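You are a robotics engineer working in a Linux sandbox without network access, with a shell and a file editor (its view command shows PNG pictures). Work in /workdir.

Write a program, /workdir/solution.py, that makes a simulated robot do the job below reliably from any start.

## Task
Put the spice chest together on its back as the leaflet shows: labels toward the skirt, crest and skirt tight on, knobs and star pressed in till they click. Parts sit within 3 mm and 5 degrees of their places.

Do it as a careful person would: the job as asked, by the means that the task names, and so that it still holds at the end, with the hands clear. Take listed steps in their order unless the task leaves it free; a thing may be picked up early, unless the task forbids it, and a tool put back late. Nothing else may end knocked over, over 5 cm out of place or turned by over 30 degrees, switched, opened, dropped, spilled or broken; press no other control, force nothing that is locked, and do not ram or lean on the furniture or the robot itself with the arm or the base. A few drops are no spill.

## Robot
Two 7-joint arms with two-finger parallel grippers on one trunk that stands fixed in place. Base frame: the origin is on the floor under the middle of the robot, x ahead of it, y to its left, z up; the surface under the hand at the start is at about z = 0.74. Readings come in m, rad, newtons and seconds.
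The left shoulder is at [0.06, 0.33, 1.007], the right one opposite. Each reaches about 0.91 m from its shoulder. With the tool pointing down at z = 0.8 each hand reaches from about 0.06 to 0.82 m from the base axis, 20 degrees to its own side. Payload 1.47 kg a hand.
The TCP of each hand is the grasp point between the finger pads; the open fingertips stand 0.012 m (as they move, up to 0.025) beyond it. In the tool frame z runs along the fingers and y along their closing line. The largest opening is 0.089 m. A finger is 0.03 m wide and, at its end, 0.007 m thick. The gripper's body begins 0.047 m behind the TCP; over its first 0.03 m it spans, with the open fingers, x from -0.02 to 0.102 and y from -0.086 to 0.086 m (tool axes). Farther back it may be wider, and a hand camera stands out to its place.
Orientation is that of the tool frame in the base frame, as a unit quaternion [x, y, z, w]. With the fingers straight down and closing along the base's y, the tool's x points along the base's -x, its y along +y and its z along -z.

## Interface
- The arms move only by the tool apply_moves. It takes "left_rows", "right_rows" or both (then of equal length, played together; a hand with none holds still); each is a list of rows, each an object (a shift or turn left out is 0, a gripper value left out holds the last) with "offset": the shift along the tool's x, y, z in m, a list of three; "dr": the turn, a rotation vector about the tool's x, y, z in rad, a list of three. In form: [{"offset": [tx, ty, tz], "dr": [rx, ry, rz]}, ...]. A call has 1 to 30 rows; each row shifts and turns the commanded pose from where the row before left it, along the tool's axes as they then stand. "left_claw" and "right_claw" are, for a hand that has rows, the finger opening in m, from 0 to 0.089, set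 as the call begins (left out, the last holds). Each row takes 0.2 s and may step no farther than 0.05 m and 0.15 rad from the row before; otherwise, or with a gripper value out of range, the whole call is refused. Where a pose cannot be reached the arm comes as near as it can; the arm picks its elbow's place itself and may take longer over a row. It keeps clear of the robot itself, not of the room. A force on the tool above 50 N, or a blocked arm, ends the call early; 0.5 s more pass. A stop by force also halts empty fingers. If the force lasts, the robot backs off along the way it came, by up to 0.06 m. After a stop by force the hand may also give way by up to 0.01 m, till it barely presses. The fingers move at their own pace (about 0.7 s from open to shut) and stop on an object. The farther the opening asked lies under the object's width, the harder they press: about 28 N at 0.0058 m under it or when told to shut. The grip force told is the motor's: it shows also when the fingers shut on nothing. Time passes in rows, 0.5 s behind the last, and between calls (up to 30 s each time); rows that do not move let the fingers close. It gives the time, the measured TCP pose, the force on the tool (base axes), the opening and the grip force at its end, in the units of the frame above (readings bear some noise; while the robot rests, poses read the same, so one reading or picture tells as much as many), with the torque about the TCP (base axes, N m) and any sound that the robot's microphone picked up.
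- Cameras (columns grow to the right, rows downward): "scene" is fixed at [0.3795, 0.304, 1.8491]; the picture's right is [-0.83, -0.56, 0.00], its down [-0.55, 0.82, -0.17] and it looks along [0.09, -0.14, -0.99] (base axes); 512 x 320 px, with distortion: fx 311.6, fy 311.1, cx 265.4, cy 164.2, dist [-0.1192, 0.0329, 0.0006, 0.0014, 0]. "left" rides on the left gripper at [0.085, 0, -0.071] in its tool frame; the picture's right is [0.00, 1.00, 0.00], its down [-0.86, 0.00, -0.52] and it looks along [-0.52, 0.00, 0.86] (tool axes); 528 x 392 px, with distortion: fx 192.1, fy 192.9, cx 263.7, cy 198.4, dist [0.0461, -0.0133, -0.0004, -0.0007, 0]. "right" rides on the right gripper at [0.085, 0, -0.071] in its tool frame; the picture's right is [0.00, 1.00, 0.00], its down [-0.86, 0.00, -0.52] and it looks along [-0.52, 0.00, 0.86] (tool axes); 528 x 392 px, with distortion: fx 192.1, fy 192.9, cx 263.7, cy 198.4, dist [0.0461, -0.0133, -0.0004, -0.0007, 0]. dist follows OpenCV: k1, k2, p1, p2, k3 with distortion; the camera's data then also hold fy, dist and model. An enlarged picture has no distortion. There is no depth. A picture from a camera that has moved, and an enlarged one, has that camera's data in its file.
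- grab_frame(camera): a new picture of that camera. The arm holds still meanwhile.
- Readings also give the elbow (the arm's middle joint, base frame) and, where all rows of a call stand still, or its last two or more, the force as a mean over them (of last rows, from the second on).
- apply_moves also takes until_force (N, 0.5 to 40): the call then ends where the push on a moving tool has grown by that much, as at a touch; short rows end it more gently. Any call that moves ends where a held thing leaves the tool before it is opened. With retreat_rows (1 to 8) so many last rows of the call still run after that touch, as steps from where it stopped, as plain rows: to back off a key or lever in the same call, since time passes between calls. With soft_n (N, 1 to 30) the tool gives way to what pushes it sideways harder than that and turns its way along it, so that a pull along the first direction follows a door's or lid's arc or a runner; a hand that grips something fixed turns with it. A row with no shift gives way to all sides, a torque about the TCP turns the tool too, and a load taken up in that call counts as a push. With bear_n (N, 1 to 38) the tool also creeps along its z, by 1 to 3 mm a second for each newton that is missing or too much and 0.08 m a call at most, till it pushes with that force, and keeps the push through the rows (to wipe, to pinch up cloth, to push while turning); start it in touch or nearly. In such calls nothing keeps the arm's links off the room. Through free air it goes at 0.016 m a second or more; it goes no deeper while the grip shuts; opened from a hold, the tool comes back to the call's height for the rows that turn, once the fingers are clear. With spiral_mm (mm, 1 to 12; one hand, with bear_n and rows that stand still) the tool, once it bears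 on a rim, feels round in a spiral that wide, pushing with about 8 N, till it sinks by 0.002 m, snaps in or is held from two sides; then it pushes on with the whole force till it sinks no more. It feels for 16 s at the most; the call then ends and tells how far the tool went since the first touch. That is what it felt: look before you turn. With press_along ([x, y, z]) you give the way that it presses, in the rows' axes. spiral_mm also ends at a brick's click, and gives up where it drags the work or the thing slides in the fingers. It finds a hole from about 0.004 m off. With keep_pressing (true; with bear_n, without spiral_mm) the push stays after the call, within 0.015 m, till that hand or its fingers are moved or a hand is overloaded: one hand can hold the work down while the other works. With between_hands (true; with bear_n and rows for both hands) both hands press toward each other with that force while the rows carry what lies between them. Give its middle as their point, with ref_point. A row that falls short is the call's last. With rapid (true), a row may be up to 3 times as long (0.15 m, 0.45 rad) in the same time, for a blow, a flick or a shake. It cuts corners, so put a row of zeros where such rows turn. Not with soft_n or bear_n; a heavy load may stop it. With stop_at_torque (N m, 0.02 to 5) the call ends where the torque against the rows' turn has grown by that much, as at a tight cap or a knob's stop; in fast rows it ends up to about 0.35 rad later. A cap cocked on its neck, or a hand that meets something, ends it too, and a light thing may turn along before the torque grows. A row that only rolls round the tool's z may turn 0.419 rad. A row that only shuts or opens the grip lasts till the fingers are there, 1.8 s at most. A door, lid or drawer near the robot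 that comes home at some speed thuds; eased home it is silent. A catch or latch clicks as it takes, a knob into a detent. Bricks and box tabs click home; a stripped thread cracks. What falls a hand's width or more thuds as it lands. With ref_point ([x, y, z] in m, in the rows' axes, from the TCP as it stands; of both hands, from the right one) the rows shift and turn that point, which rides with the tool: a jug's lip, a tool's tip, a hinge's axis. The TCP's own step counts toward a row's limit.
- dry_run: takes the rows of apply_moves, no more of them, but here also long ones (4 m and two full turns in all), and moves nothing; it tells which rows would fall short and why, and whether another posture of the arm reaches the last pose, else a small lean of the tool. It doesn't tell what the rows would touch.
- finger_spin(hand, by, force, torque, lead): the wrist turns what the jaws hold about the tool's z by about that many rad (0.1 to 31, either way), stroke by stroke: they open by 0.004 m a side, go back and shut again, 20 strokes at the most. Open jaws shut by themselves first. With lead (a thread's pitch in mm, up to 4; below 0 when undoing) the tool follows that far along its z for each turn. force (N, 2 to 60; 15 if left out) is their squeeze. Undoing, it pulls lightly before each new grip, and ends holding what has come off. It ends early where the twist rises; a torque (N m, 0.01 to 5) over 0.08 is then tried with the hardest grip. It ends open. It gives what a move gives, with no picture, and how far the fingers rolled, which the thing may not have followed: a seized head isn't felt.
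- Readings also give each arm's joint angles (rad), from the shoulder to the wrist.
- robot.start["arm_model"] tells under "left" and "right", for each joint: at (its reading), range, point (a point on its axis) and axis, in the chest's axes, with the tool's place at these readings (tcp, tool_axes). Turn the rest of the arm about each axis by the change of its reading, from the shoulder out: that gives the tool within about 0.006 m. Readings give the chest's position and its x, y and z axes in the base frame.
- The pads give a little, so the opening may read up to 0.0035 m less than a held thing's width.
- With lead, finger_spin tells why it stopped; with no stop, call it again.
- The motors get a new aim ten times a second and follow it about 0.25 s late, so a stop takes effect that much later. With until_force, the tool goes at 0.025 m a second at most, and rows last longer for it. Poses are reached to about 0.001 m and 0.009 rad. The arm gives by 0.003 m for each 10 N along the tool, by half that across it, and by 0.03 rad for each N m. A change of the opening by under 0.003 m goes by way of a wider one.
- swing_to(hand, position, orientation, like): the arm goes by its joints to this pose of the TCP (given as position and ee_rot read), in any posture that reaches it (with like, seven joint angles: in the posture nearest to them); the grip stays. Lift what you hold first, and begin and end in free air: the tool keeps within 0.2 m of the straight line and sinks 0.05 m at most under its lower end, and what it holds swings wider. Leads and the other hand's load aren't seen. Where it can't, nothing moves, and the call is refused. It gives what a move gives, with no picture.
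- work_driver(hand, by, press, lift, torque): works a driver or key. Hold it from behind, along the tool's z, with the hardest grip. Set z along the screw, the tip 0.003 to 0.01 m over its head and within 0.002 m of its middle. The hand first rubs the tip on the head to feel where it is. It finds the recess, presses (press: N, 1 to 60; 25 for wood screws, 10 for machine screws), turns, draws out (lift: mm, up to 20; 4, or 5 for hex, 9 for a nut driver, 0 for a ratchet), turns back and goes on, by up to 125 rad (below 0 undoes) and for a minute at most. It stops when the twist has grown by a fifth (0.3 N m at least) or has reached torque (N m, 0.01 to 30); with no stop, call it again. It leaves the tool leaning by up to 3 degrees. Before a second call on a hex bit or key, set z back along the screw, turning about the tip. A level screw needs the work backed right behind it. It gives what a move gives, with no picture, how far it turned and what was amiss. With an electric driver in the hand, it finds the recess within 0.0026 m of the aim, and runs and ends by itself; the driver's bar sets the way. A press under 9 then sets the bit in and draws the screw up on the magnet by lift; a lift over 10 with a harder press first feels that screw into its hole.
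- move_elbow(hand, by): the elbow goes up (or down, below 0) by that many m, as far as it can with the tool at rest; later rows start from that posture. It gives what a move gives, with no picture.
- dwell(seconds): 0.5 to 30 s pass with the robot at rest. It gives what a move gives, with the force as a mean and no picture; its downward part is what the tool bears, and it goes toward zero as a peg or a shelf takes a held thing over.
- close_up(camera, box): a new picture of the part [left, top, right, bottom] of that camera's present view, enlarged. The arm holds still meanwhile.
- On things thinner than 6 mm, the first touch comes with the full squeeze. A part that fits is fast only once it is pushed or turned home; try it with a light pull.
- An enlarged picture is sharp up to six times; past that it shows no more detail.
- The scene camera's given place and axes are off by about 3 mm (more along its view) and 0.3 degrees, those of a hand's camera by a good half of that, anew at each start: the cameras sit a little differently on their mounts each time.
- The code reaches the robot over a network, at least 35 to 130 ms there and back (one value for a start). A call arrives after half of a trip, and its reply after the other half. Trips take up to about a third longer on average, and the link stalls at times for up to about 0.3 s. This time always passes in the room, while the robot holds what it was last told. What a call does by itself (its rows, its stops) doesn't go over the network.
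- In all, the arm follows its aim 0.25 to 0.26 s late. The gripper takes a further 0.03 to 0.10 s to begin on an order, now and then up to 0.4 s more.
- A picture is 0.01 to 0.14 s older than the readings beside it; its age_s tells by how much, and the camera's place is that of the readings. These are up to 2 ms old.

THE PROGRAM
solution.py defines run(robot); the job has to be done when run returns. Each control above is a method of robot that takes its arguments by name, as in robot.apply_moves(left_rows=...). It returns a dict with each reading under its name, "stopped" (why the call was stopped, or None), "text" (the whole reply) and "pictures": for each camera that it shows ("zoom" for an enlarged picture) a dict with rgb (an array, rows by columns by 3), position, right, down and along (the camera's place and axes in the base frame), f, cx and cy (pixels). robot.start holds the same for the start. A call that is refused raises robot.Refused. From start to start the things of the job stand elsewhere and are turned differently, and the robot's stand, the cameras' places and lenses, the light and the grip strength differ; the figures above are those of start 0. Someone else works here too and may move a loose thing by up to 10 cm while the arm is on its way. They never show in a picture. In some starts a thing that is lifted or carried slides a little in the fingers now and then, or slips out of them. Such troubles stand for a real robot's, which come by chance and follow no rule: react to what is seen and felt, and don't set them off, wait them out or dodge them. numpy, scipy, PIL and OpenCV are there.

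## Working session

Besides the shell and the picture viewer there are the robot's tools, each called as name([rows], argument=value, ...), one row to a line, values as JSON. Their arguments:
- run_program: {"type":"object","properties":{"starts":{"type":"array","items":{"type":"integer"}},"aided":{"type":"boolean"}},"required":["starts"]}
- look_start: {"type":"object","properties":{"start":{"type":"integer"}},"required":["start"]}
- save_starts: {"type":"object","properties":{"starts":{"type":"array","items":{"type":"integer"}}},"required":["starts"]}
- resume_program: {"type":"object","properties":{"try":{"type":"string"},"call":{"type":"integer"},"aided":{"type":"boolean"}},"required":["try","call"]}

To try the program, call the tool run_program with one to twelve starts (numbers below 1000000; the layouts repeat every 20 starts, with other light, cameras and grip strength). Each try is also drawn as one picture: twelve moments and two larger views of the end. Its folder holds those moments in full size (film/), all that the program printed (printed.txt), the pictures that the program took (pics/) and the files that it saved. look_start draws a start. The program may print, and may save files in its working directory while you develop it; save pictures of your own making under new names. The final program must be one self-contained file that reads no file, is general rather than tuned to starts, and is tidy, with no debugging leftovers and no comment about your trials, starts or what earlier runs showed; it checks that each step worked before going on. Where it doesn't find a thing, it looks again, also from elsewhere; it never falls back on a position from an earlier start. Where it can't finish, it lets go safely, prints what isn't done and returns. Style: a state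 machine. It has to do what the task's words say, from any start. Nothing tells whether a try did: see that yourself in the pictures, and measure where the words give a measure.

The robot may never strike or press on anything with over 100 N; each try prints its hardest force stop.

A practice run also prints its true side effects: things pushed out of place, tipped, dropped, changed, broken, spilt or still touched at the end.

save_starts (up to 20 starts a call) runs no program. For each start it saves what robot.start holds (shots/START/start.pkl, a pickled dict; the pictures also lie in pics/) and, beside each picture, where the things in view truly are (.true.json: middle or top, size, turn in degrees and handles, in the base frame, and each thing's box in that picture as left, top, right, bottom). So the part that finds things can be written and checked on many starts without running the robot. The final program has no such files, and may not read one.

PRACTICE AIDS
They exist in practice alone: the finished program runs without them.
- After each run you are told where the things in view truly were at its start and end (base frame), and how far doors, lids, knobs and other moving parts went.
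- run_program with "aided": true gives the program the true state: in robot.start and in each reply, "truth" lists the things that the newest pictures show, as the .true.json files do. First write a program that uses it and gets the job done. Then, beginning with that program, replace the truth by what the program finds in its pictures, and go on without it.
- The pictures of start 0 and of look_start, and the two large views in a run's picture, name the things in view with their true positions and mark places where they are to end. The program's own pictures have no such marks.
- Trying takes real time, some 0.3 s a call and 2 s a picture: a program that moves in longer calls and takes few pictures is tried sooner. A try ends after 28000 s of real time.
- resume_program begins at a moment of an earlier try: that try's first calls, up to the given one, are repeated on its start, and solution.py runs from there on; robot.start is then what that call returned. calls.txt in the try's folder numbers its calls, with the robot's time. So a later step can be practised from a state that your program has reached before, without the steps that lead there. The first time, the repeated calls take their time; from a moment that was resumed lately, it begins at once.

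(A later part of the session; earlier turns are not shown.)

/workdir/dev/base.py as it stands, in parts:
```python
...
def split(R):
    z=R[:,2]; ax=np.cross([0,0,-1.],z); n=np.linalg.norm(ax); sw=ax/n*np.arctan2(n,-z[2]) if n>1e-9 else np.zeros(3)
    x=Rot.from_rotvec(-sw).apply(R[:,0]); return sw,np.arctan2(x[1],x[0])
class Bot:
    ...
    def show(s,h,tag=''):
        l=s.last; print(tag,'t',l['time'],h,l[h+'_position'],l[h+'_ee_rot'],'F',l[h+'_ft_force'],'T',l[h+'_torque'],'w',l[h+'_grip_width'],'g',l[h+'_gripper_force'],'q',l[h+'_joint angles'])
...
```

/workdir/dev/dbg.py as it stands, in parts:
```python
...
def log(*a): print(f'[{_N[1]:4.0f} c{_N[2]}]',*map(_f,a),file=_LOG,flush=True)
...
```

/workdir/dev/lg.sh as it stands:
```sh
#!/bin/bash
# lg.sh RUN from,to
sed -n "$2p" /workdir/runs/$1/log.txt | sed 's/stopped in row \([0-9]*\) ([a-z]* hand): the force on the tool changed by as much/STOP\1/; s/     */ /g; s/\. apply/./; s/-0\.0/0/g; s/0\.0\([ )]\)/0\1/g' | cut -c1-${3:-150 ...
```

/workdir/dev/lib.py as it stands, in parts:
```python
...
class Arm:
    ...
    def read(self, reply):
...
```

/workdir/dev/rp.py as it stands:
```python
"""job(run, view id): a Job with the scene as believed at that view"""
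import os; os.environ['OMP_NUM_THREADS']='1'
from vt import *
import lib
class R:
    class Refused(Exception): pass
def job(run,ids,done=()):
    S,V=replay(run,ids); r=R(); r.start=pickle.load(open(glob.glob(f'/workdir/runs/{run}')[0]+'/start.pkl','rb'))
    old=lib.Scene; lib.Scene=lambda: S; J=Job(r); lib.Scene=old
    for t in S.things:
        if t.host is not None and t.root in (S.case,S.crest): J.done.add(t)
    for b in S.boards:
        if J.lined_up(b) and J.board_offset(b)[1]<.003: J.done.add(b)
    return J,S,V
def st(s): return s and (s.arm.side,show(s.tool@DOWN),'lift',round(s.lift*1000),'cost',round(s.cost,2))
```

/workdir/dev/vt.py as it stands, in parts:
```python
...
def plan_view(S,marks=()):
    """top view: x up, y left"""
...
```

```bash
cd /workdir && cat src/65_planner.py src/70_pilot.py
```

```text
# ---------------------------------------------------------------------------------------------
# Planning: which arm takes a part in which grip, and where it puts it down on the way
# ---------------------------------------------------------------------------------------------

GRIP_ROOM, TIGHT_ROOM = 15 * MM, 7 * MM     # how much wider than a part the fingers open
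NO_WAY = 20.0                               # costs are counted in moves of a part; this many mean never
BOARD_GAPS = np.array([40, 43, 46, 50]) * MM
CASE_ZONE = ((-114, -77, -9), (114, 77, 99))    # zones are boxes in the case's frame, in millimetres


@dataclass(eq=False)
class Spot:
    """A pose for a part, in its host's frame if it has one."""
    local: np.ndarray
    host: Thing = None
    depth: float = 0.0          # how deep the part goes into the host
    drop: float = 0.0           # how far above this pose it may be let go
    cost: float = 0.0
    room: float = TIGHT_ROOM
    open_side: tuple = (0, 0, 0)    # the side from which the hand's camera sees the host best
    reach: float = Chain.WRIST_REACH
    giver: Arm = None           # the arm that holds the part out to the other one here

    @property
    def frame(self):
        return self.host.frame @ self.local if self.host else self.local

    def way_out(self, distance):
        """The shift that takes a part up from here."""
        return pose(distance * (self.frame[:3, 2] if self.depth else Z))


@dataclass
class Stance:
    """How an arm stands to take a part from a spot, or to leave it there."""
    arm: Arm
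    grip: Grip
    spot: Spot
    twin: np.ndarray
    lift: float                 # how far above the spot the fingers have to stop
    cost: float

    @property
    def tool(self):
        return self.spot.frame @ self.twin @ self.grip.tool

    @property
    def opening(self):
        return min(self.grip.width + self.spot.room, Arm.WIDEST)


class Surroundings:
    """What a hand has to keep clear of, and what a pose of the tool costs there."""

    def __init__(self, scene, but=()):
        heights = scene.heights(but)
        self.close, self.near = Relief.grown(heights, 2 * MM), Relief.grown(heights, 6 * MM)
        self.unknown = scene.unknown

    @staticmethod
    def strain(arm, tools):
        """Costs of tool poses for an arm, going by the poses alone."""
        slant, roll, stretch = lean(tools @ DOWN), np.abs(tools[..., 2, 1]), arm.chain.stretch(tools)
        cost = 0.35 * slant ** 2 + 0.4 * slant ** 4 + 8 * np.maximum(stretch - 0.94, 0)
        cost += 0.3 * np.maximum(-tools[..., 2, 0], 0) + 5 * roll * (roll > 0.25)
        return np.where((slant < 78 * DEG) & (stretch < 1.03) & (roll < 0.85), cost, np.inf)

    @staticmethod
    def detour(arm, tools):
        """Small costs for poses that are far from where the tool is now."""
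        distance, angle = apart(tools, arm.aim)
        return 0.02 * (distance + angle) + 0.05 * ((distance > 0.12) | (angle > 0.2))

    def clearance(self, tools, width, opening):
        """How far the hand has to be lifted from each pose to be clear, and the cost of cramped ones."""
        hand = Hand.at(opening)
        fingers = place(tools, hand.finger_points + (fingertip(width) - fingertip(opening)) * Z)
        palm = place(tools, hand.palm_points)
        lift = np.maximum(Relief.depth(self.close, fingers) + 1 * MM, Relief.depth(self.near, palm) + 4 * MM)
        cramped = Relief.depth(self.near, fingers) > np.maximum(lift, 0) + 2 * MM
        trespass = np.maximum(Relief.depth(self.unknown, fingers), Relief.depth(self.unknown, palm) + 10 * MM)
        return np.maximum(lift, 0), 0.12 * cramped + 30 * np.maximum(trespass, 0)

    def reaches(self, arm, tools, reach=Chain.WRIST_REACH):
        """Which poses an arm can take with its wrist clear."""
        joints, good = arm.chain.solve(tools, reach)
        return good & (Relief.depth(self.near, arm.chain.under_wrist(joints)) < -15 * MM)

    def best_way(self, arms, ways, width=0.0, fees=0.0):
        """Of some ways for the tool (rows of poses), the clear one that suits an arm best, with that arm."""
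        lift, cramped = self.clearance(ways, width, width)
        cramped[lift > 0] = np.inf
        costs = np.array([(self.strain(arm, ways) + self.detour(arm, ways) + cramped).mean(-1) for arm in arms]) + fees
        for arm, row in zip(arms, costs):
            if arm.load:
                load = place(ways @ inverse(arm.hold.tool), arm.load.shape.edges[:, 0])
                row[Relief.depth(np.maximum(self.near, self.unknown), load).max(-1) > -20 * MM] = np.inf
            tried = np.argsort(row)[:30]
            good = self.reaches(arm, ways[tried].reshape(-1, 4, 4)).reshape(len(tried), -1).all(-1)
            row[np.setdiff1d(np.arange(len(row)), tried[good])] = np.inf
        if np.isinf(costs.min()):
            raise Setback('no hand gets there')
        side, way = np.unravel_index(costs.argmin(), costs.shape)
        return arms[side], ways[way]


class Routes:
    """All ways to bring a part from its starts, or from the hand that holds it, over stops to its goals.

    Costs have the axes spot, twin, grip and arm. They begin as rough ones; clearance and reach are only
    worked out round the cheapest route, again and again, till that route is sound.
    """

    def __init__(self, part, arms, surroundings, starts, stops, goals, shunned):
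        self.part, self.arms, self.surroundings = part, arms, surroundings
        self.spots = [*starts, *stops, *goals]
        self.is_start, self.is_stop, self.is_goal = np.repeat(np.eye(3, dtype=bool), [len(starts), len(stops), len(goals)], 1)
        self.holder = next((arm for arm in arms if arm.load is part), None)
        self.grips = [*part.kind.grips] + ([self.holder.hold] if self.holder else [])
        self.leeway = np.r_[np.zeros(len(part.kind.grips)), 3 * MM]     # for the grip that a hand already has
        frames = np.array([spot.frame for spot in self.spots])
        self.tools = frames[:, None, None] @ (part.kind.twins[:, None] @ np.array([grip.tool for grip in self.grips]))
        costs = np.stack([surroundings.strain(arm, self.tools) for arm in arms], -1)
        for i, spot in enumerate(self.spots):
            if spot.giver:
                spanning = np.array([grip.width > 0.03 for grip in self.grips])
                costs[i] = np.inf
                costs[i, spanning & (lean(self.tools[i] @ DOWN) < 60 * DEG), arms.index(spot.giver)] = 0
        for i, grip in enumerate(self.grips):
            costs[:, :, i] += np.array([grip.cost + shunned.get((grip, arm), 0) for arm in arms]) / 2
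            lowest = place(self.tools[:, :, i], Hand.at(grip.width).corners)[..., 2].min(-1)
            costs[:, :, i][lowest < TABLE - self.leeway[i]] = np.inf
        open_sides = np.array([spot.frame[:3, :3] @ spot.open_side for spot in self.spots])[:, None, None]
        costs += 0.4 * np.maximum(-np.sum(open_sides * self.tools[..., :3, 0], -1, keepdims=True), 0)
        detours = np.stack([surroundings.detour(arm, self.tools) for arm in arms], -1)
        is_start, is_goal = self.is_start[:, None, None, None], self.is_goal[:, None, None, None]
        is_held = np.arange(len(self.grips))[:, None] >= len(part.kind.grips)
        self.take = np.where(is_goal | is_held, np.inf, costs + detours * is_start)
        self.leave = np.where(is_start, np.inf, costs + detours * is_held)
        self.lifts, self.checked = np.zeros(costs.shape), np.isinf(costs)

    def check(self, entry):
        """Works out the true costs of an entry, and of the most promising others at its spot."""
        index, spot = entry[0], self.spots[entry[0]]
        waiting = np.where(self.checked[index], np.inf, np.minimum(self.take[index], self.leave[index]))
        waiting[:, entry[2], entry[3]] -= 2
        waiting[entry[1:]] = -NO_WAY
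        chosen = np.argsort(waiting, None)[:min(120, np.isfinite(waiting).sum())]
        twin, grip, side = np.unravel_index(chosen, waiting.shape)
        tools, widths = self.tools[index, twin, grip], np.array([self.grips[i].width for i in grip])
        lift, cost = np.zeros((2, len(chosen)))
        for width in np.unique(widths):
            these = widths == width
            lift[these], cost[these] = self.surroundings.clearance(tools[these], width, min(width + spot.room, Arm.WIDEST))
        cost[lift > spot.drop + self.leeway[grip]] = np.inf
        for i, arm in enumerate(self.arms):
            these = (side == i) & np.isfinite(cost)
            if these.any():
                both = np.r_[tools[these], spot.way_out(max(spot.depth + 0.01, 0.025)) @ tools[these]]
                cost[these] += np.where(self.surroundings.reaches(arm, both, spot.reach).reshape(2, -1).all(0), 0, np.inf)
        entries = index, twin, grip, side
        self.take[entries] += np.where(lift > 0, np.inf, cost)
        self.leave[entries] += cost + 10 * lift
        self.lifts[entries], self.checked[entries] = lift, True

    def trace(self, must_stop):
        """The cost of the cheapest route as things stand, and its entries: by turns to take and to leave."""
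        fees = np.array([spot.cost for spot in self.spots])[:, None, None]
        take, leave = self.take.min(1), self.leave.min(1) + fees
        onward = np.where(self.is_goal, 0, NO_WAY)
        for _ in range(4):
            departures = take + 1 + (leave + onward[:, None, None]).min(0)
            onward = np.minimum(onward, departures.min((1, 2)))
        arrivals = leave + onward[:, None, None]
        first = np.where(self.is_goal[:, None, None] & must_stop, np.inf, arrivals)
        entries = []
        if self.holder:
            grip, side = len(self.grips) - 1, self.arms.index(self.holder)
            cost = first[:, grip, side].min()
        else:
            options = np.where(self.is_start[:, None, None], take + fees + first.min(0), np.inf)
            (spot, grip, side), cost = np.unravel_index(options.argmin(), options.shape), options.min()
            entries.append((spot, self.take[spot, :, grip, side].argmin(), grip, side))
        for ends in [first] + [arrivals] * 4:
            spot = ends[:, grip, side].argmin()
            entries.append((spot, self.leave[spot, :, grip, side].argmin(), grip, side))
            if not 0 < onward[spot] < NO_WAY:
                break
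            grip, side = np.unravel_index(departures[spot].argmin(), departures[spot].shape)
            entries.append((spot, self.take[spot, :, grip, side].argmin(), grip, side))
        return cost, entries

    def next_stance(self, must_stop, limit):
        """The first stance of the cheapest sound route, if that costs less than the limit."""
        for _ in range(150):
            cost, entries = self.trace(must_stop)
            if not cost < limit:
                break
            doubtful = [entry for entry in entries if not self.checked[entry]]
            if not doubtful:
                spot, twin, grip, side = entries[0]
                return Stance(self.arms[side], self.grips[grip], self.spots[spot], self.part.kind.twins[twin],
                              self.lifts[entries[0]], cost)
            for entry in doubtful:
                self.check(entry)
        return None


class Planner:
    """Chooses where the case should lie, and how each part gets to its place."""

    def __init__(self, scene, arms):
        self.scene, self.arms = scene, arms
        self.reserved = []          # zones that are kept free: pairs of a pose and a box in it
        self.shunned = {}

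    def main(self):
        """The arm that has to reach all of the chest: the one on the side of the dividers."""
        return min(self.arms, key=lambda arm: norm(arm.chain.shoulder - self.scene.long.middle))

    def plan(self, part, goals, must_stop=False):
        """The next stance for a part on its way to one of the goals, or None if there is no way."""
        with part.by_itself():
            surroundings = Surroundings(self.scene, [part])
        starts = [] if part.held else self.starts(part)

        def search(stops, limit):
            if stops or goals:
                routes = Routes(part, self.arms, surroundings, starts, stops, goals, self.shunned)
                return routes.next_stance(must_stop, limit)

        return search([], 1.1) or search(self.stops(part), np.inf if part.held or must_stop else NO_WAY)

    def starts(self, part):
        """The part's pose, and those that closing fingers can push it into.

        A divider jams if it is leaned far in its rack, so there the arm rather stretches out fully.
        """
        racked = part.host is self.scene.rack
        axis, most = part.kind.give[:2] if lean(part.frame) < 0.2 else (part.frame[2, :3], part.kind.give[2])
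        pivot = shift(z=RACK_DEPTH / 2) if racked else pose(part.shape.middle)
        return [Spot(part.frame @ pivot @ turn(axis, share * most * DEG) @ inverse(pivot), depth=RACK_DEPTH * racked,
                     cost=cost + 0.2 * (share != 0) + (1.2 if racked else 0.6) * abs(share),
                     room=room + 0.045 * abs(share) * most * DEG, reach=Chain.FULL_REACH if racked else Chain.WRIST_REACH)
                for share in (np.linspace(-1, 1, 29 if racked else 7) if most else [0])
                for room, cost in ((GRIP_ROOM, 0), (TIGHT_ROOM, 0.2))]

    def room(self, part):
        """A map of how far the table is free for a part."""
        free = self.scene.bare & (self.scene.heights([part]) <= TABLE)
        tops = Relief.points(np.s_[:, :], TABLE + part.shape.corners[:, 2].max())
        for frame, zone in self.reserved if part not in self.scene.dividers else []:
            free &= ~within(place(inverse(frame), tops), zone)
        return Relief.inside(free)

    def shove(self, part):
        """The arm, and the way of its shut fingers, to push a part toward free table. None if there is no way."""
        scene, room = self.scene, self.room(part)
        solid = cv2.erode(np.maximum(scene.heights([part]), scene.unknown), np.ones((5, 5), np.uint8))
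        outline = place(part.frame, part.shape.edges[::2, 0])
        side = part.frame[:3, np.abs(part.frame[2, :2]).argmin()]
        level = max(part.middle[2] - 3 * MM, TABLE + 1.5 * MM) + fingertip(0)
        ways, fees = [], []
        for heading in product(shift(*part.middle[:2], level), turn(Z, np.arctan2(side[1], side[0])),
                               round_the_clock(4), turn(Z, np.radians([0, -20, 20]))):
            ahead, aside, _ = place(inverse(heading), outline).T
            touch = ahead[np.abs(aside) < 0.02].min() - 12 * MM
            for distance in np.arange(1, 11) * 0.01:
                moved = outline + distance * heading[:3, 0]
                if Relief.depth(solid, moved) > 3 * MM:
                    break
                if distance > 0.035 and scene.bare[Relief.cells(moved)].all():
                    points = shift(touch + np.array([-0.014, -0.014, distance]), 0, [0.06, 0, 0])
                    ways += list(heading @ points @ round_the_clock(4)[:, None] @ DOWN)
                    fees += [3 * distance - 100 * np.minimum(room[Relief.cells(moved)], 0.03).mean()] * 4
        with contextlib.suppress(Setback):
            if ways:
                return Surroundings(scene, [part]).best_way(self.arms, np.array(ways), fees=np.array(fees))
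        return None

    def stops(self, part):
        """Spots where a part can wait: in the rack or the peg board, and on the free table."""
        scene, kind = self.scene, part.kind
        spots = []
        if part in scene.dividers:
            spots = [Spot(shift(0, slot * MM, 8 * MM), scene.rack, RACK_DEPTH, room=GRIP_ROOM) for slot in RACK_SLOTS]
        if part in scene.pegs:
            spots = [Spot(shift(x * MM, y * MM, STAND_TOP - PEG) @ spin, scene.stand, PEG, 3 * MM, room=GRIP_ROOM)
                     for x, y in STAND_HOLES for spin in turn(Z, np.arange(0, 72, 24 if part is scene.star else 72) * DEG)]
        spots = [spot for spot in spots if spot.host.frame is not None
                 and all(norm(guest.local[:2, 3] - spot.local[:2, 3]) > 0.02 for guest in spot.host.guests)]

        room = self.room(part)
        places, roomy = Relief.points(np.s_[::5, ::5], TABLE).reshape(-1, 3), room[::5, ::5].ravel()
        farther = np.max([norm((places - arm.chain.shoulder)[:, :2]) for arm in self.arms], 0)
        worth = np.minimum(roomy, part.shape.radius + 0.025) - 0.15 * np.maximum(farther - 0.6, 0)
        worth[roomy < min(part.shape.radius, 0.035)] = -np.inf
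        for _ in range(12):
            if np.isinf(worth.max()) or not kind.steady:
                break
            middle = places[worth.argmax()]
            worth[norm(places - middle) < 0.06] = -np.inf
            rests = kind.rests[list(kind.steady if lean(part.frame) > 0.2 else kind.steady[:1])]
            rests = pose(-place(rests, part.shape.middle[None])[:, 0] * (1, 1, 0)) @ rests
            frames = product(pose(middle), round_the_clock(8), rests)
            margins = room[Relief.cells(place(frames, part.shape.edges[::3, 0]))].min(-1)
            spots += [Spot(frame, drop=4 * MM * (part in scene.pegs), room=GRIP_ROOM,
                           cost=0.3 * (lean(frame) > 0.2) + 15 * max(0.025 - margin, 0))
                      for frame, margin in zip(frames, margins) if margin > 7 * MM]
        return spots

    def lane(self, board, gap=BOARD_GAPS[2]):
        """The zones in which a board is put down before the case, and in which fingers and knuckles stand behind it."""
        side = 1 if board is self.scene.crest else -1
        end = 65 + (gap + board.shape.corners[:, 1].max()) / MM
        return [((-half, side * 65, floor), (half, side * (end + behind), 99))
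                for half, behind, floor in ((110, 3, -9), (26, 45, -9), (58, 58, 38))]

    def blockers(self, site, zones, but=()):
        """For a pose of the case, or many: whether each loose part reaches into these zones of it."""
        scene, blocking = self.scene, {}
        for thing in scene.standing([scene.case, *scene.fixtures, *but]):
            outline = thing.shape.edges[::len(thing.shape.edges) // 40, 0]
            if thing in scene.boards and zones == [CASE_ZONE]:
                ends = thing.kind.grips[0].width + 32 * MM, -32 * MM        # room for the fingers that will lift it
                outline = np.r_[outline, [(x, y, 0) for x in (-15 * MM, 15 * MM) for y in ends]]
            points = place(inverse(site) @ thing.frame, outline)
            blocking[thing] = np.any([within(points, zone).any(-1) for zone in zones], 0)
        return blocking

    def sites(self):
        """Poses for the case with room for both boards, the cheapest first, and which of them leave it where it is."""
        scene = self.scene
        grid = Relief.points(Relief.window(np.array([[0.3, -0.2], [0.8, 0.55]]), stride=8), TABLE).reshape(-1, 3)
        sites = np.r_[scene.case.frame @ scene.case.kind.twins, product(pose(grid), round_the_clock(24))]
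        staying = np.arange(len(sites)) < 2
        farthest = np.array([[-85, -40, 0], [85, -40, 0], [-85, 40, 0], [85, 40, 0], [0, 190, 0], [0, -168, 0]]) * MM
        spans = norm((place(sites, farthest) - self.main.chain.shoulder)[..., :2])
        fit = (spans.max(-1) < np.where(staying, 0.71, 0.69)) & (spans.min(-1) > 0.28)
        fixed = np.maximum(scene.heights(set(scene.things) - set(scene.fixtures)), scene.unknown - 10 * MM) > TABLE
        lanes = self.lane(scene.crest) + self.lane(scene.skirt)
        for zone, needs_table in zip([CASE_ZONE, *lanes[::3], *lanes[1::3]], (True, True, True, False, False)):
            (left, near, _), (right, end, _) = np.multiply(zone, MM)
            points = np.stack(np.meshgrid(np.linspace(left, right, 12), np.linspace(near, end, 8), 0), -1).reshape(-1, 3)
            scaled = points * np.where(staying[fit], 0.95, 1.02)[:, None, None]
            fit[fit] = ~(fixed | (needs_table & ~scene.bare))[Relief.cells(place(sites[fit], scaled))].any(-1)
        sites, staying = sites[fit], staying[fit]
        costs = 1.3 * ~staying + 6 * np.maximum(spans[fit].max(-1) - 0.66, 0)
        under, beside = self.blockers(sites, [CASE_ZONE]), self.blockers(sites, lanes)
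        for thing in under:
            handing_over = np.min([np.interp(norm((thing.middle - arm.chain.shoulder)[:2]), (0.7, 0.82), (0, 0.8))
                                   + np.interp(norm((sites[:, :3, 3] - arm.chain.shoulder)[:, :2]), (0.64, 0.78), (0, 0.8))
                                   for arm in self.arms], 0)
            in_lane = beside[thing] * (0.4 if thing in scene.boards else 1)
            costs += np.max([1.2 * (under[thing] & (~staying | (thing in scene.boards))), in_lane, np.minimum(handing_over, 0.8)], 0)
        order = np.argsort(costs)
        return sites[order], staying[order]


def within(points, zone):
    """Which points lie in a box that is given by two corners, in millimetres."""
    low, high = np.sort(zone, 0) * MM
    return ((low < points) & (points < high)).all(-1)


# ---------------------------------------------------------------------------------------------
# Getting about
# ---------------------------------------------------------------------------------------------

SURVEY = {      # places of the hand cameras, with the heading of the hand in degrees
    'left': [(0.36, 0.46, 1.10, -135), (0.55, 0.22, 1.06, -90), (0.72, 0.17, 1.05, 0), (0.66, 0.42, 1.04, 0),
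             (0.54, 0.50, 1.08, 80), (0.42, 0.20, 1.06, 125)],
    'right': [(0.36, -0.22, 1.08, 165), (0.60, 0.04, 1.06, 90), (0.70, -0.14, 1.04, 0), (0.58, -0.38, 1.06, -80),
              (0.46, -0.10, 1.06, -125)],
}
PARKED = {'left': shift(0.3, 0.5, 1.1) @ turn(Z, 40 * DEG) @ DOWN,
          'right': shift(0.3, -0.5, 1.1) @ turn(Z, -40 * DEG) @ DOWN}


class Pilot:
    """Takes the hands through free air, over all that stands on the table, one hand at a time."""

    def __init__(self, rig, scene):
        self.rig, self.scene = rig, scene

    def park(self, arm):
        if apart(arm.aim, PARKED[arm.side])[0] > 0.05:
            self.cross(arm, PARKED[arm.side])

    def travel(self, arm, target, claw=None):
        self.park(self.rig.other(arm))
        self.cross(arm, target, claw)
        self.rig.active = arm

    def cross(self, arm, target, claw=None):
        """Rises as far as the way needs, goes over to the target, and comes down there."""
        hand = Hand.at(max(arm.width, claw or 0))
        bulk = np.r_[hand.finger_points[::2] + 5 * MM * Z, hand.palm_points]
        if arm.load:
            bulk = np.r_[bulk, place(inverse(arm.hold.tool), arm.load.shape.edges[:, 0])]
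        heights = Relief.grown(np.maximum(self.scene.heights(), self.scene.unknown), 16 * MM)
        level = 0
        for _ in range(6):
            (first, start), (last, end) = [arm.reachable(raised(tool, max(level - tool[2, 3], 0)))
                                           for tool in (arm.aim, target)]
            postures = np.linspace(start, end, 25)
            path = arm.chain.forward(postures)[0]
            lack = np.maximum(Relief.depth(heights, place(path, bulk)) + 12 * MM,
                              Relief.depth(heights, arm.chain.under_wrist(postures)) + 5 * MM)
            if lack.max() <= 0:
                break
            level = max((path[:, 2, 3] + lack)[lack > 0].max(), path[[0, -1], 2, 3].min() + lack.max()) + 5 * MM
        target = arm.reachable(target)[0]
        if apart(arm.aim, first)[0] > 3 * MM:
            arm.glide(first)
        if arm.load and np.abs(end - arm.joints).max() > 0.5:
            arm.sweep(last, end)
        if np.abs(end - arm.joints).max() > 0.5 and not arm.swing(last, end):
            arm.sweep(last, end)
        if claw is not None or max(apart(arm.aim, target)) > 1 * MM:
            arm.glide([last, target], claw=claw)

    def survey(self, arm, round_number):
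        """Views of that arm's side of the table; each round takes them from other places."""
        views = []
        for x, y, z, heading in SURVEY[arm.side]:
            aside = 0.04 * np.sin(np.array([2.0, 1.3]) * round_number)
            camera = shift(x - abs(aside[0]), y + aside[1], z) @ turn(Z, heading * DEG + 0.7 * np.sin(round_number)) @ DOWN
            self.travel(arm, camera @ pose(-arm.mount[:3, 3]))
            views.append(arm.look())
        return views

    def look_round(self, point, distance=0.25):
        """Two views of a place from different sides."""
        cameras = product(pose(point), round_the_clock(12), DOWN, turn(Y, np.radians([-15, 0, 20, 40, 60])),
                          shift(z=-distance), turn(Y, -10 * DEG), turn(Z, np.pi / 2))
        views = []
        for _ in range(2):
            tools = cameras @ inverse(self.rig.left.mount)
            arm, way = Surroundings(self.scene).best_way(self.rig.lookers, tools[:, None], 0.06)
            self.travel(arm, way[0])
            views.append(arm.look())
            cameras = cameras[norm(cameras[:, :3, 3] - views[0].frame[:3, 3]) > 0.45 * distance]
        return views
```

```bash
cd /workdir && cat src/50_arm.py; cd dev; cat ov.py; python ov.py 023_start65 64,65,66 3 1
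```

```text
# ---------------------------------------------------------------------------------------------
# The robot
# ---------------------------------------------------------------------------------------------

class Setback(Exception):
    """A step didn't go as it should; the state machine takes stock and tries again."""


class Arm:
    """One arm: its latest readings, the pose that it was last told to take, and its plain moves."""

    WIDEST = 0.089
    ROW_TIME = 0.2

    def __init__(self, rig, side, start):
        self.rig, self.side = rig, side
        self.chain = Chain(start, side)
        self.lens = Lens()
        self.load = self.hold = None
        self.read(start)
        self.aim = self.tool
        self.mounts = [inverse(self.tool) @ View(start['pictures'][side], self.lens).given]
        self.mount = self.mounts[0]

    def read(self, reply):
        side = self.side
        self.tool = pose(reply[side + '_position'], Rotation.from_quat(reply[side + '_ee_rot']).as_matrix())
        self.joints = np.array(reply[side + '_joint angles'])
        self.width = reply[side + '_grip_width']
        self.force = np.array(reply[side + '_ft_force'])
        self.torque = np.array(reply[side + '_torque'])
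        self.carry_along()

    def carry_along(self):
        if self.load:
            self.load.put(self.tool @ inverse(self.hold.tool))

    def take(self, thing, hold):
        """Notes what is held now, and how; with None, that nothing is."""
        if self.load:
            self.load.held = False
        self.load, self.hold = thing, hold
        if thing:
            thing.held = thing.handled = True
            self.carry_along()

    def feels(self, width):
        """Whether the fingers have closed on something that wide."""
        return max(width - 4.5 * MM, 2 * MM) < self.width < width + 3.5 * MM

    def reachable(self, target):
        """The target, leaned outward and drawn in no more than the arm needs, and the posture for it."""
        outward = unit((target[:3, 3] - self.chain.shoulder) * (1, 1, 0))
        steps = np.arange(24)
        tried = (pose(target[:3, 3] - np.outer(np.maximum(steps - 9, 0) * 0.012, outward))
                 @ turn(np.cross(outward, Z), np.minimum(steps, 9) * 1.5 * DEG) @ pose(rotation=target[:3, :3]))
        joints, good = self.chain.solve(tried)
        if not good.any():
            return target, joints[0]
        return tried[good.argmax()], joints[good.argmax()]

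    def line(self, targets, speed, turning=0.6):
        """The poses, one for each row, on the straight way to the target, or from target to target."""
        path = self.aim[None]
        for target in np.reshape(targets, (-1, 4, 4)):
            step = untwist(inverse(path[-1]) @ target)
            count = max(1, int(np.ceil(max(norm(step[:3]) / speed, norm(step[3:]) / turning) / self.ROW_TIME)))
            path = np.r_[path, path[-1] @ twist(np.outer(np.arange(1, count + 1) / count, step))]
        return path[1:]

    def play(self, path, claw=None, **options):
        """Goes through the poses. Tells why it was stopped, if it was."""
        if claw is not None:
            options[self.side + '_claw'] = float(np.clip(claw, 0, self.WIDEST))
        for first in range(0, len(path), 30):
            poses = np.concatenate([[self.aim], path[first:first + 30]])
            steps = untwist(inverse(poses[:-1]) @ poses[1:]).round(7)
            rows = [{'offset': step[:3].tolist(), 'dr': step[3:].tolist()} for step in steps]
            reply = self.rig.call('apply_moves', **{self.side + '_rows': rows}, **options)
            self.aim = self.tool if reply['stopped'] or 'out of reach' in reply['text'] else poses[-1]
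            distance, angle = apart(self.aim, poses[-1])
            if reply['stopped'] or distance > 5 * MM or angle > 0.04:
                return reply['stopped'] or 'out of reach'
        return None

    def glide(self, target, speed=0.15, claw=None):
        """Goes straight through free air."""
        stopped = self.play(self.line(target, speed), claw)
        if stopped:
            raise Setback(f'the {self.side} arm was stopped: {stopped}')

    def feel(self, target, force, speed=0.025, claw=None):
        """Goes straight and slowly till it meets that force. Tells whether it was stopped."""
        return bool(self.play(self.line(target, speed, 0.3), claw, until_force=force))

    def rise(self, height):
        self.glide(self.reachable(raised(self.aim, height))[0])

    def rock(self, goal, axes, size):
        """Goes to a pose close by in a sway that dies away, so that an edge finds its way past a rim."""
        share = np.arange(1, 31) / 30
        sway = np.sin(np.outer(share, [10 * np.pi, 8 * np.pi, 0])) * size * np.minimum(4 * (1 - share), 1)[:, None]
        rest = np.outer(np.maximum(1 - 1.3 * share, 0), self.aim[:3, 3] - goal[:3, 3])
        self.play(pose(sway @ axes.T + rest) @ goal, until_force=18)

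    def grip(self, width):
        self.play(self.aim[None], claw=width)

    def swing(self, target, joints):
        """Goes by the joints. Tells whether the robot took the order."""
        orientation = Rotation.from_matrix(target[:3, :3]).as_quat()
        try:
            reply = self.rig.call('swing_to', hand=self.side, position=target[:3, 3].tolist(),
                                  orientation=orientation.tolist(), like=joints.tolist())
        except self.rig.robot.Refused:
            return False
        self.aim = self.tool if reply['stopped'] else target
        if reply['stopped']:
            raise Setback(f'the {self.side} arm was stopped: {reply["stopped"]}')
        return True

    def sweep(self, target, joints):
        """Goes the way of a swing, but by rows and gently, as far as the arm follows them."""
        path = self.chain.forward(np.linspace(self.joints, joints, 12)[1:-1])[0]
        stopped = self.play(self.line([*path, target], 0.2))
        if stopped not in (None, 'out of reach'):
            raise Setback(f'the {self.side} arm was stopped: {stopped}')

    def view(self, picture):
        """A view from a picture of this hand's camera, whose place tells the tool's pose more finely."""
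        view = View(picture, self.lens)
        if len(self.mounts) < 30:
            self.mounts.append(inverse(self.tool) @ view.given)
            self.mount = self.mounts[0] @ twist(untwist(inverse(self.mounts[0]) @ np.array(self.mounts)).mean(0))
        self.tool = view.given @ inverse(self.mount)
        self.carry_along()
        view.hands = [(Hand.at(arm.width), arm.tool) for arm in self.rig.arms]
        view.loads = {arm.load: arm.load.frame for arm in self.rig.arms if arm.load}
        return view

    def look(self, points=None):
        """A new view; enlarged round the points, if that is worth while."""
        if points is not None:
            whole = View(self.rig.start['pictures'][self.side], self.lens)
            whole.given = self.tool @ self.mount
            pixels, inside = whole.project(np.reshape(points, (-1, 3)))
            if inside.any():
                pixels = np.clip(pixels, 0, whole.size)
                half = max(np.max((np.ptp(pixels, axis=0) / 2 + 8) / whole.size), 0.13) * whole.size
                if half[0] < 0.42 * whole.size[0]:
                    middle = np.clip((pixels.min(0) + pixels.max(0)) / 2, half, whole.size - half)
                    corners = np.r_[middle - half, middle + half].round().astype(int).tolist()
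                    return self.view(self.rig.robot.close_up(camera=self.side, box=corners)['pictures']['zoom'])
        return self.view(self.rig.robot.grab_frame(camera=self.side)['pictures'][self.side])


class Rig:
    """The robot with its two arms."""

    def __init__(self, robot):
        self.robot, self.start = robot, robot.start
        self.sounds, self.active = [], None
        self.arms = self.left, self.right = [Arm(self, side, robot.start) for side in ('left', 'right')]

    def call(self, control, **arguments):
        reply = getattr(self.robot, control)(**arguments)
        for arm in self.arms:
            arm.read(reply)
        for line in reply['text'].splitlines():
            if line.startswith('heard'):
                self.sounds += re.findall(r'snap|click|pop', line)
        return reply

    @property
    def holder(self):
        return next((arm for arm in self.arms if arm.load), None)

    @property
    def lookers(self):
        """The arms that may go and look: a hand that holds something is not sent aside for the other."""
        return [self.holder] if self.holder else self.arms

    def other(self, arm):
        return self.right if arm is self.left else self.left
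"""ov.py RUN ids cols scale [raw]: views with the believed scene drawn in"""
from vt import *
import sys
ims=[];ids=[int(a) for a in sys.argv[2].split(',')]
for i in ids:
    S,(v,)=replay(sys.argv[1],[i]); ims.append(big(v) if len(sys.argv)>5 else overlay(S,v))
mont(ims,int(sys.argv[3]),scale=float(sys.argv[4]),labels=ids)
```

View /tmp/a.png

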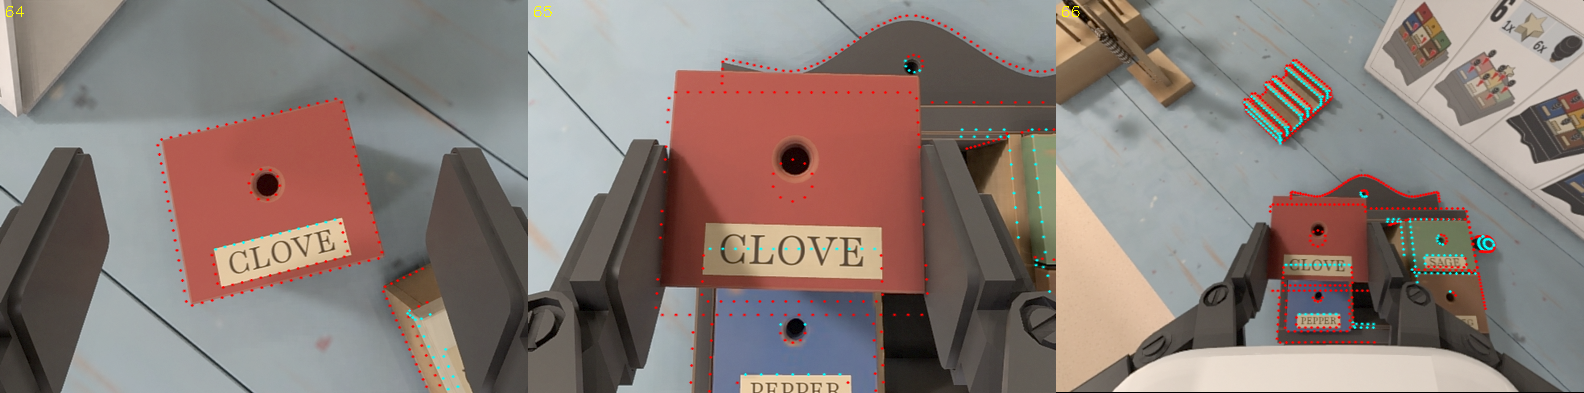

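```bash
cd /workdir/dev; python ov.py 023_start72 12,13,14,48,49,50 3 1; cp /tmp/a.png /tmp/b.png; python - <<'E'
from rp import *
J,S,V=job('023_start72',[48])
im=plan_view(S,[(.705,.264),(.79,.264)])
J,S2,V=job('023_start72',[12])
cv2.imwrite('/tmp/a.png',np.hstack([plan_view(S2),im])[...,::-1])
E
```

```text
(no output)
```

View /tmp/b.png

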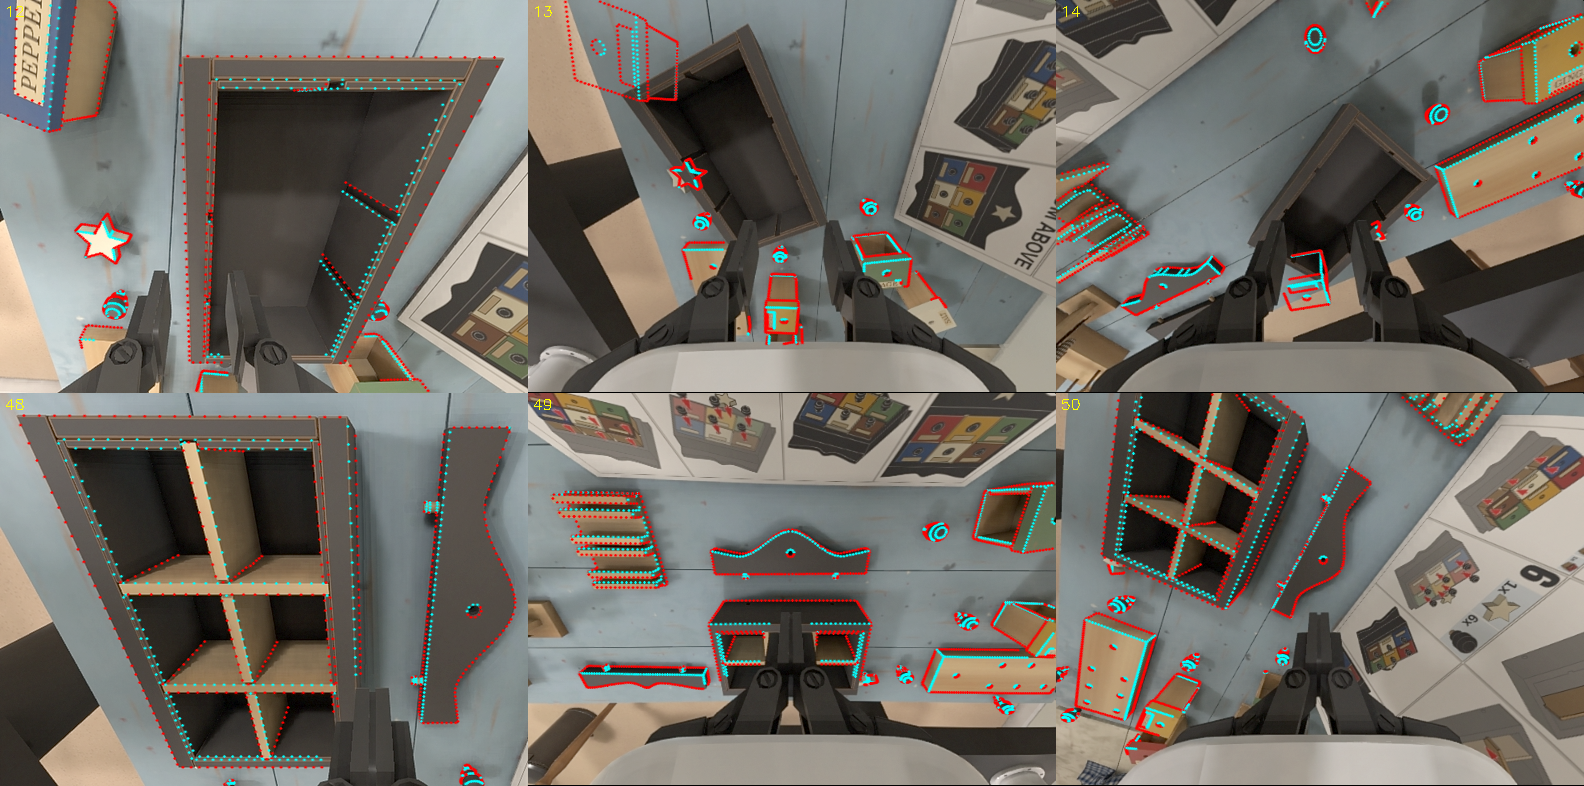

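View /tmp/a.png

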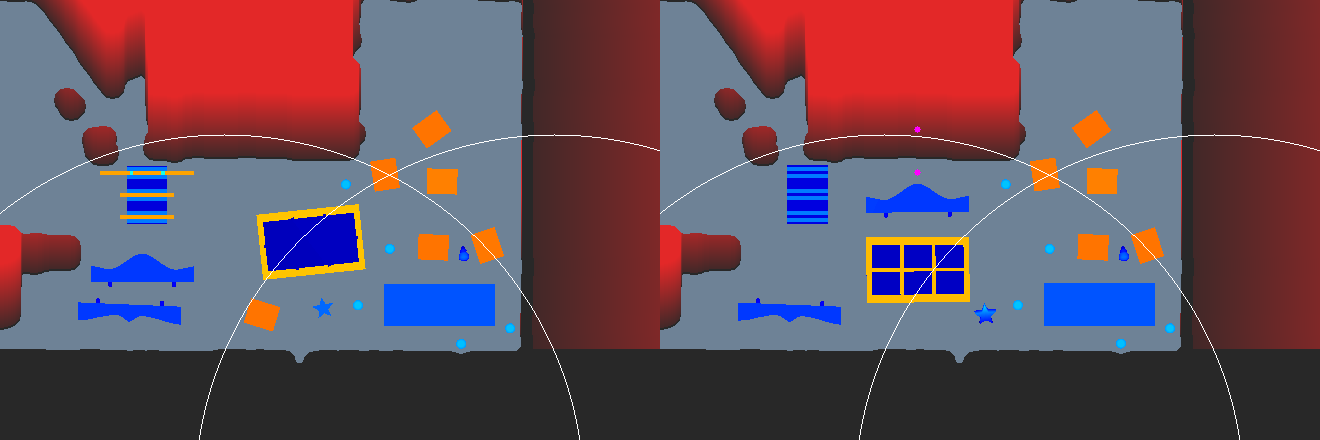

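```bash
cd /workdir; dev/lg.sh 023_start75 3,14 170; echo ...; grep -n "^\[.*\] \(APPROACH\|NUDGE\|PUSH\|SETBACK\|PLACE\|GRIP\)\|found" runs/023_start75/log.txt | sed -n '12,42p' | cut -c1-150; echo ...; dev/lg.sh 023_start75 262,312 130; cd dev; python - <<'E'
from rp import *
import re
L=open('/workdir/runs/023_start75/log.txt').read()
n=int(re.findall(r' v (\d+)',L.split('star : there is no')[0])[-1])
print(n)
J,S,V=job('023_start75',[n]); J,S2,V=job('023_start75',[12])
print(show(S.star.frame))
cv2.imwrite('/tmp/b.png',np.hstack([plan_view(S2),plan_view(S)])[...,::-1])
import os; os.system(f'python ov.py 023_start75 12,13,{n},{n+1},{n+2},{n+4} 3 1')
E
```

```text
[  39 c24] first hunt; missing [] tipped [('star', 90), ('knob', 72)]
[  39 c24] cpu survey 31.75
[  39 c24] NUDGE skirt
[  78 c28] . l 2   F (-0.7 -0.5 0.6) T (0.1 -0.1 0.2) w 0.00 off (502.3 454.0 829.1)
[  81 c29] . l 13   F (0 0.1 -1.1) T (0.2 -0.1 -0.2) w 0.00 off (502.3 454.5 768.8)
[  86 c30] . l 21   F (0.3 0 -0.2) T (-0.2 0.1 0) w 0.00 off (606.4 439.0 769.0)
[  88 c32] SETBACK skirt : it had to be pushed free
[  88 c32] SEARCH skirt
[  92 c36] found skirt (723.3 437.3 742.5 172.2 8.0)
[  92 c36] APPROACH case
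[ 100 c39] trk case v 14 ok 0.83 0.83 (-0.1 -0.7 0.1 0 0 0.2)
[ 100 c39] GRIP case l tool (557.2 345.4 794.3 -9.7 0) lift 0.00 open 29.80 cost 0.00 table 
...
49:[ 158 c77] PLACE short divider l tool (585.8 337.1 805.5 -104.8 0.1) lift 22.25 open 13.00 cost 0.22 case GOAL
57:[ 172 c85] APPROACH short divider
60:[ 179 c88] GRIP short divider l tool (710.5 581.1 807.1 90.1 15.0) lift 0.00 open 21.00 cost 0.33 table 
66:[ 187 c95] PLACE short divider l tool (523.3 349.6 804.2 75.3 15.0) lift 24.78 open 13.00 cost 0.28 case GOAL
74:[ 201 c103] NUDGE skirt
78:[ 215 c109] SETBACK skirt : it had to be pushed free
80:[ 220 c113]     found skirt (733.9 509.0 744.5 172.3 12.4)
81:[ 220 c113] APPROACH crest
83:[ 226 c116] GRIP crest l tool (465.9 572.2 764.7 88.5 0.0) lift 0.00 open 71.00 cost 0.05 table 
89:[ 239 c124] PLACE crest l tool (518.8 207.8 764.1 -14.9 0.2) lift 0.00 open 63.00 cost 0.05 case GOAL
93:[ 244 c128] PUSH crest
104:[ 262 c139] APPROACH yellow drawer
106:[ 267 c142] GRIP yellow drawer l tool (727.9 319.8 812.7 -104.2 0.0) lift 0.00 open 65.00 cost 1.22 table 
111:[ 278 c148] PLACE yellow drawer l tool (680.5 169.9 812.6 -134.9 0.5) lift 0.00 open 65.00 cost 1.23 table 
114:[ 283 c152] SETBACK skirt : there is no way to move it
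116:[ 289 c156]     found skirt (733.3 508.5 741.7 172.6 3.8)
117:[ 289 c156] APPROACH skirt
119:[ 297 c159] GRIP skirt l tool (730.7 489.2 767.5 -7.7 3.8) lift 0.00 open 40.80 cost 0.33 table 
127:[ 314 c169] PLACE skirt l tool (590.0 475.6 767.4 165.1 0.2) lift 0.00 open 40.80 cost 0.17 case GOAL
131:[ 319 c173] PUSH skirt
144:[ 334 c183] APPROACH yellow drawer
146:[ 338 c186] GRIP yellow drawer l tool (679.9 170.0 812.7 45.2 0.0) lift 0.00 open 65.00 cost 0.08 table 
154:[ 350 c193] PLACE yellow drawer l tool (548.2 320.1 818.7 165.0 0.3) lift 7.56 open 57.00 cost 0.08 case GOAL
162:[ 357 c199] APPROACH blue drawer
164:[ 363 c202] GRIP blue drawer l tool (754.7 219.9 811.1 -8.9 15.0) lift 0.00 open 75.00 cost 0.21 table 
172:[ 376 c209] PLACE blue drawer l tool (624.1 357.2 816.2 -105.2 13.8) lift 11.61 open 67.00 cost 0.14 case GOAL
180:[ 383 c215] APPROACH red drawer
182:[ 387 c218] GRIP red drawer l tool (656.0 96.9 811.3 -112.3 0.0) lift 0.00 open 75.00 cost 0.25 table 
191:[ 404 c228] PLACE red drawer l tool (608.8 303.5 817.3 74.7 0.3) lift 18.87 open 67.00 cost 0.19 case GOAL
199:[ 411 c234] APPROACH brown drawer
201:[ 415 c237] GRIP brown drawer l tool (624.6 -23.9 812.6 -1.0 0.0) lift 0.00 open 65.00 cost 0.08 table 
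...
[ 510 c300] fit crest v 83 UNSEEN
[ 510 c300] fit skirt v 83 UNSEEN
[ 510 c300] fit green drawer v 83 ok 0.88 0.90 (0.1 -0.1 0.8 0.1 -0.1 -0.1)
[ 510 c300] SETBACK star : there is no way to move it
[ 510 c300] SEARCH star
[ 526 c306] found star (549.7 32.8 757.1 -170.5 90)
[ 526 c306] fit star v 85 BAD 0.25 -0.95 (-0.6 0 1.6 0.3 0.1 -0.3)
[ 526 c306] SETBACK star : there is no way to move it
[ 526 c306] SEARCH star
[ 535 c311] found star (549.8 32.9 757.1 -170.9 90)
[ 535 c311] fit star v 87 BAD 0.24 -0.93 (0 -0.2 2.7 0 0.1 0.6)
[ 535 c311] SETBACK star : there is no way to move it
[ 535 c311] SEARCH star
[ 545 c316] found star (549.8 32.9 757.1 -170.4 90)
[ 545 c316] fit star v 89 BAD 0.24 -0.94 (-0.2 -0.1 -0.4 0 0 -0.1)
[ 545 c316] SETBACK star : there is no way to move it
[ 545 c316] SEARCH star
[ 553 c321] found star (549.9 33.0 757.1 -170.3 90)
[ 553 c321] fit star v 91 BAD 0.20 -0.94 (0 0 -0.4 0.1 -0.2 -1.1)
[ 553 c321] SETBACK star : there is no way to move it
[ 553 c321] SEARCH star
[ 563 c326] found star (549.7 32.9 757.1 -171.0 90)
[ 563 c326] fit star v 93 BAD 0.25 -0.94 (0 -0.1 0.5 0 0.1 1.0)
[ 563 c326] SETBACK star : there is no way to move it
[ 563 c326] SEARCH star
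[ 572 c331] trk knob v 95 ok 0.66 0.55 (1.2 -7.4 1.5 0 -0.9 -0.3)
[ 572 c331] found star (549.8 33.0 757.1 -170.8 90)
[ 572 c331] found knob (437.0 -76.9 737.9 -86.7 72.0)
[ 572 c331] fit star v 95 BAD 0.21 -0.97 (-0.4 0 0.1 0.1 0.1 2.3)
[ 572 c331] SETBACK star : there is no way to move it
[ 572 c331] SEARCH star
[ 582 c336] trk knob v 97 ok 0.63 0.55 (2.0 -7.5 1.5 0 -2.0 -0.6)
[ 582 c336] found star (549.7 32.9 757.1 -170.6 90)
[ 582 c336] found knob (433.4 -79.1 731.2 -88.8 72.0)
[ 582 c336] fit star v 97 BAD 0.22 -0.97 (0.1 0.2 -0.6 0 0.1 1.2)
[ 582 c336] NUDGE star
[ 584 c337] . r 5   F (0.6 -0.3 -0.2) T (0 0.2 0.2) w 0.00 off (553.6 6.7 840.7)
[ 588 c338] . r 12   F (-0.3 -0.5 0) T (-0.1 0 -0.1) w 0.00 off (554.2 7.4 780.7)
[ 590 c339] . r 11   F (0.4 0 -0.6) T (0 -0.4 -0.1) w 0.00 off (545.2 60.6 779.7)
[ 592 c341] SETBACK star : it had to be pushed free
[ 592 c341] SEARCH star
[ 602 c347] found star (546.1 76.8 759.2 1.5 89.8)
[ 602 c347] fit star v 99 BAD 0.25 -0.97 (0.1 -0.5 0.1 -0.3 0.2 2.3)
[ 602 c347] NUDGE star
[ 609 c349] . l 2   F (0.1 -0.1 -1.0) T (-0.1 -0.1 0.2) w 0.00 off (532.5 126.3 839.1)
[ 612 c350] . l 13   F (0.2 0.1 0.1) T (-0.1 -0.2 0.3) w 0.00 off (532.3 125.9 778.8)
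[ 613 c351] . l 19 STOP4  F (-0.5 1.2 1.2) T (0.3 0 -0.7) w 0.00 off (534.7 121.2 778.4)
[ 615 c353] SETBACK star : it had to be pushed free
[ 615 c353] STOP star
[ 617 c354] cpu 85.36 wall 997.16
83
[549.7, 32.9, 757.0, -171.3, 90.0]
```

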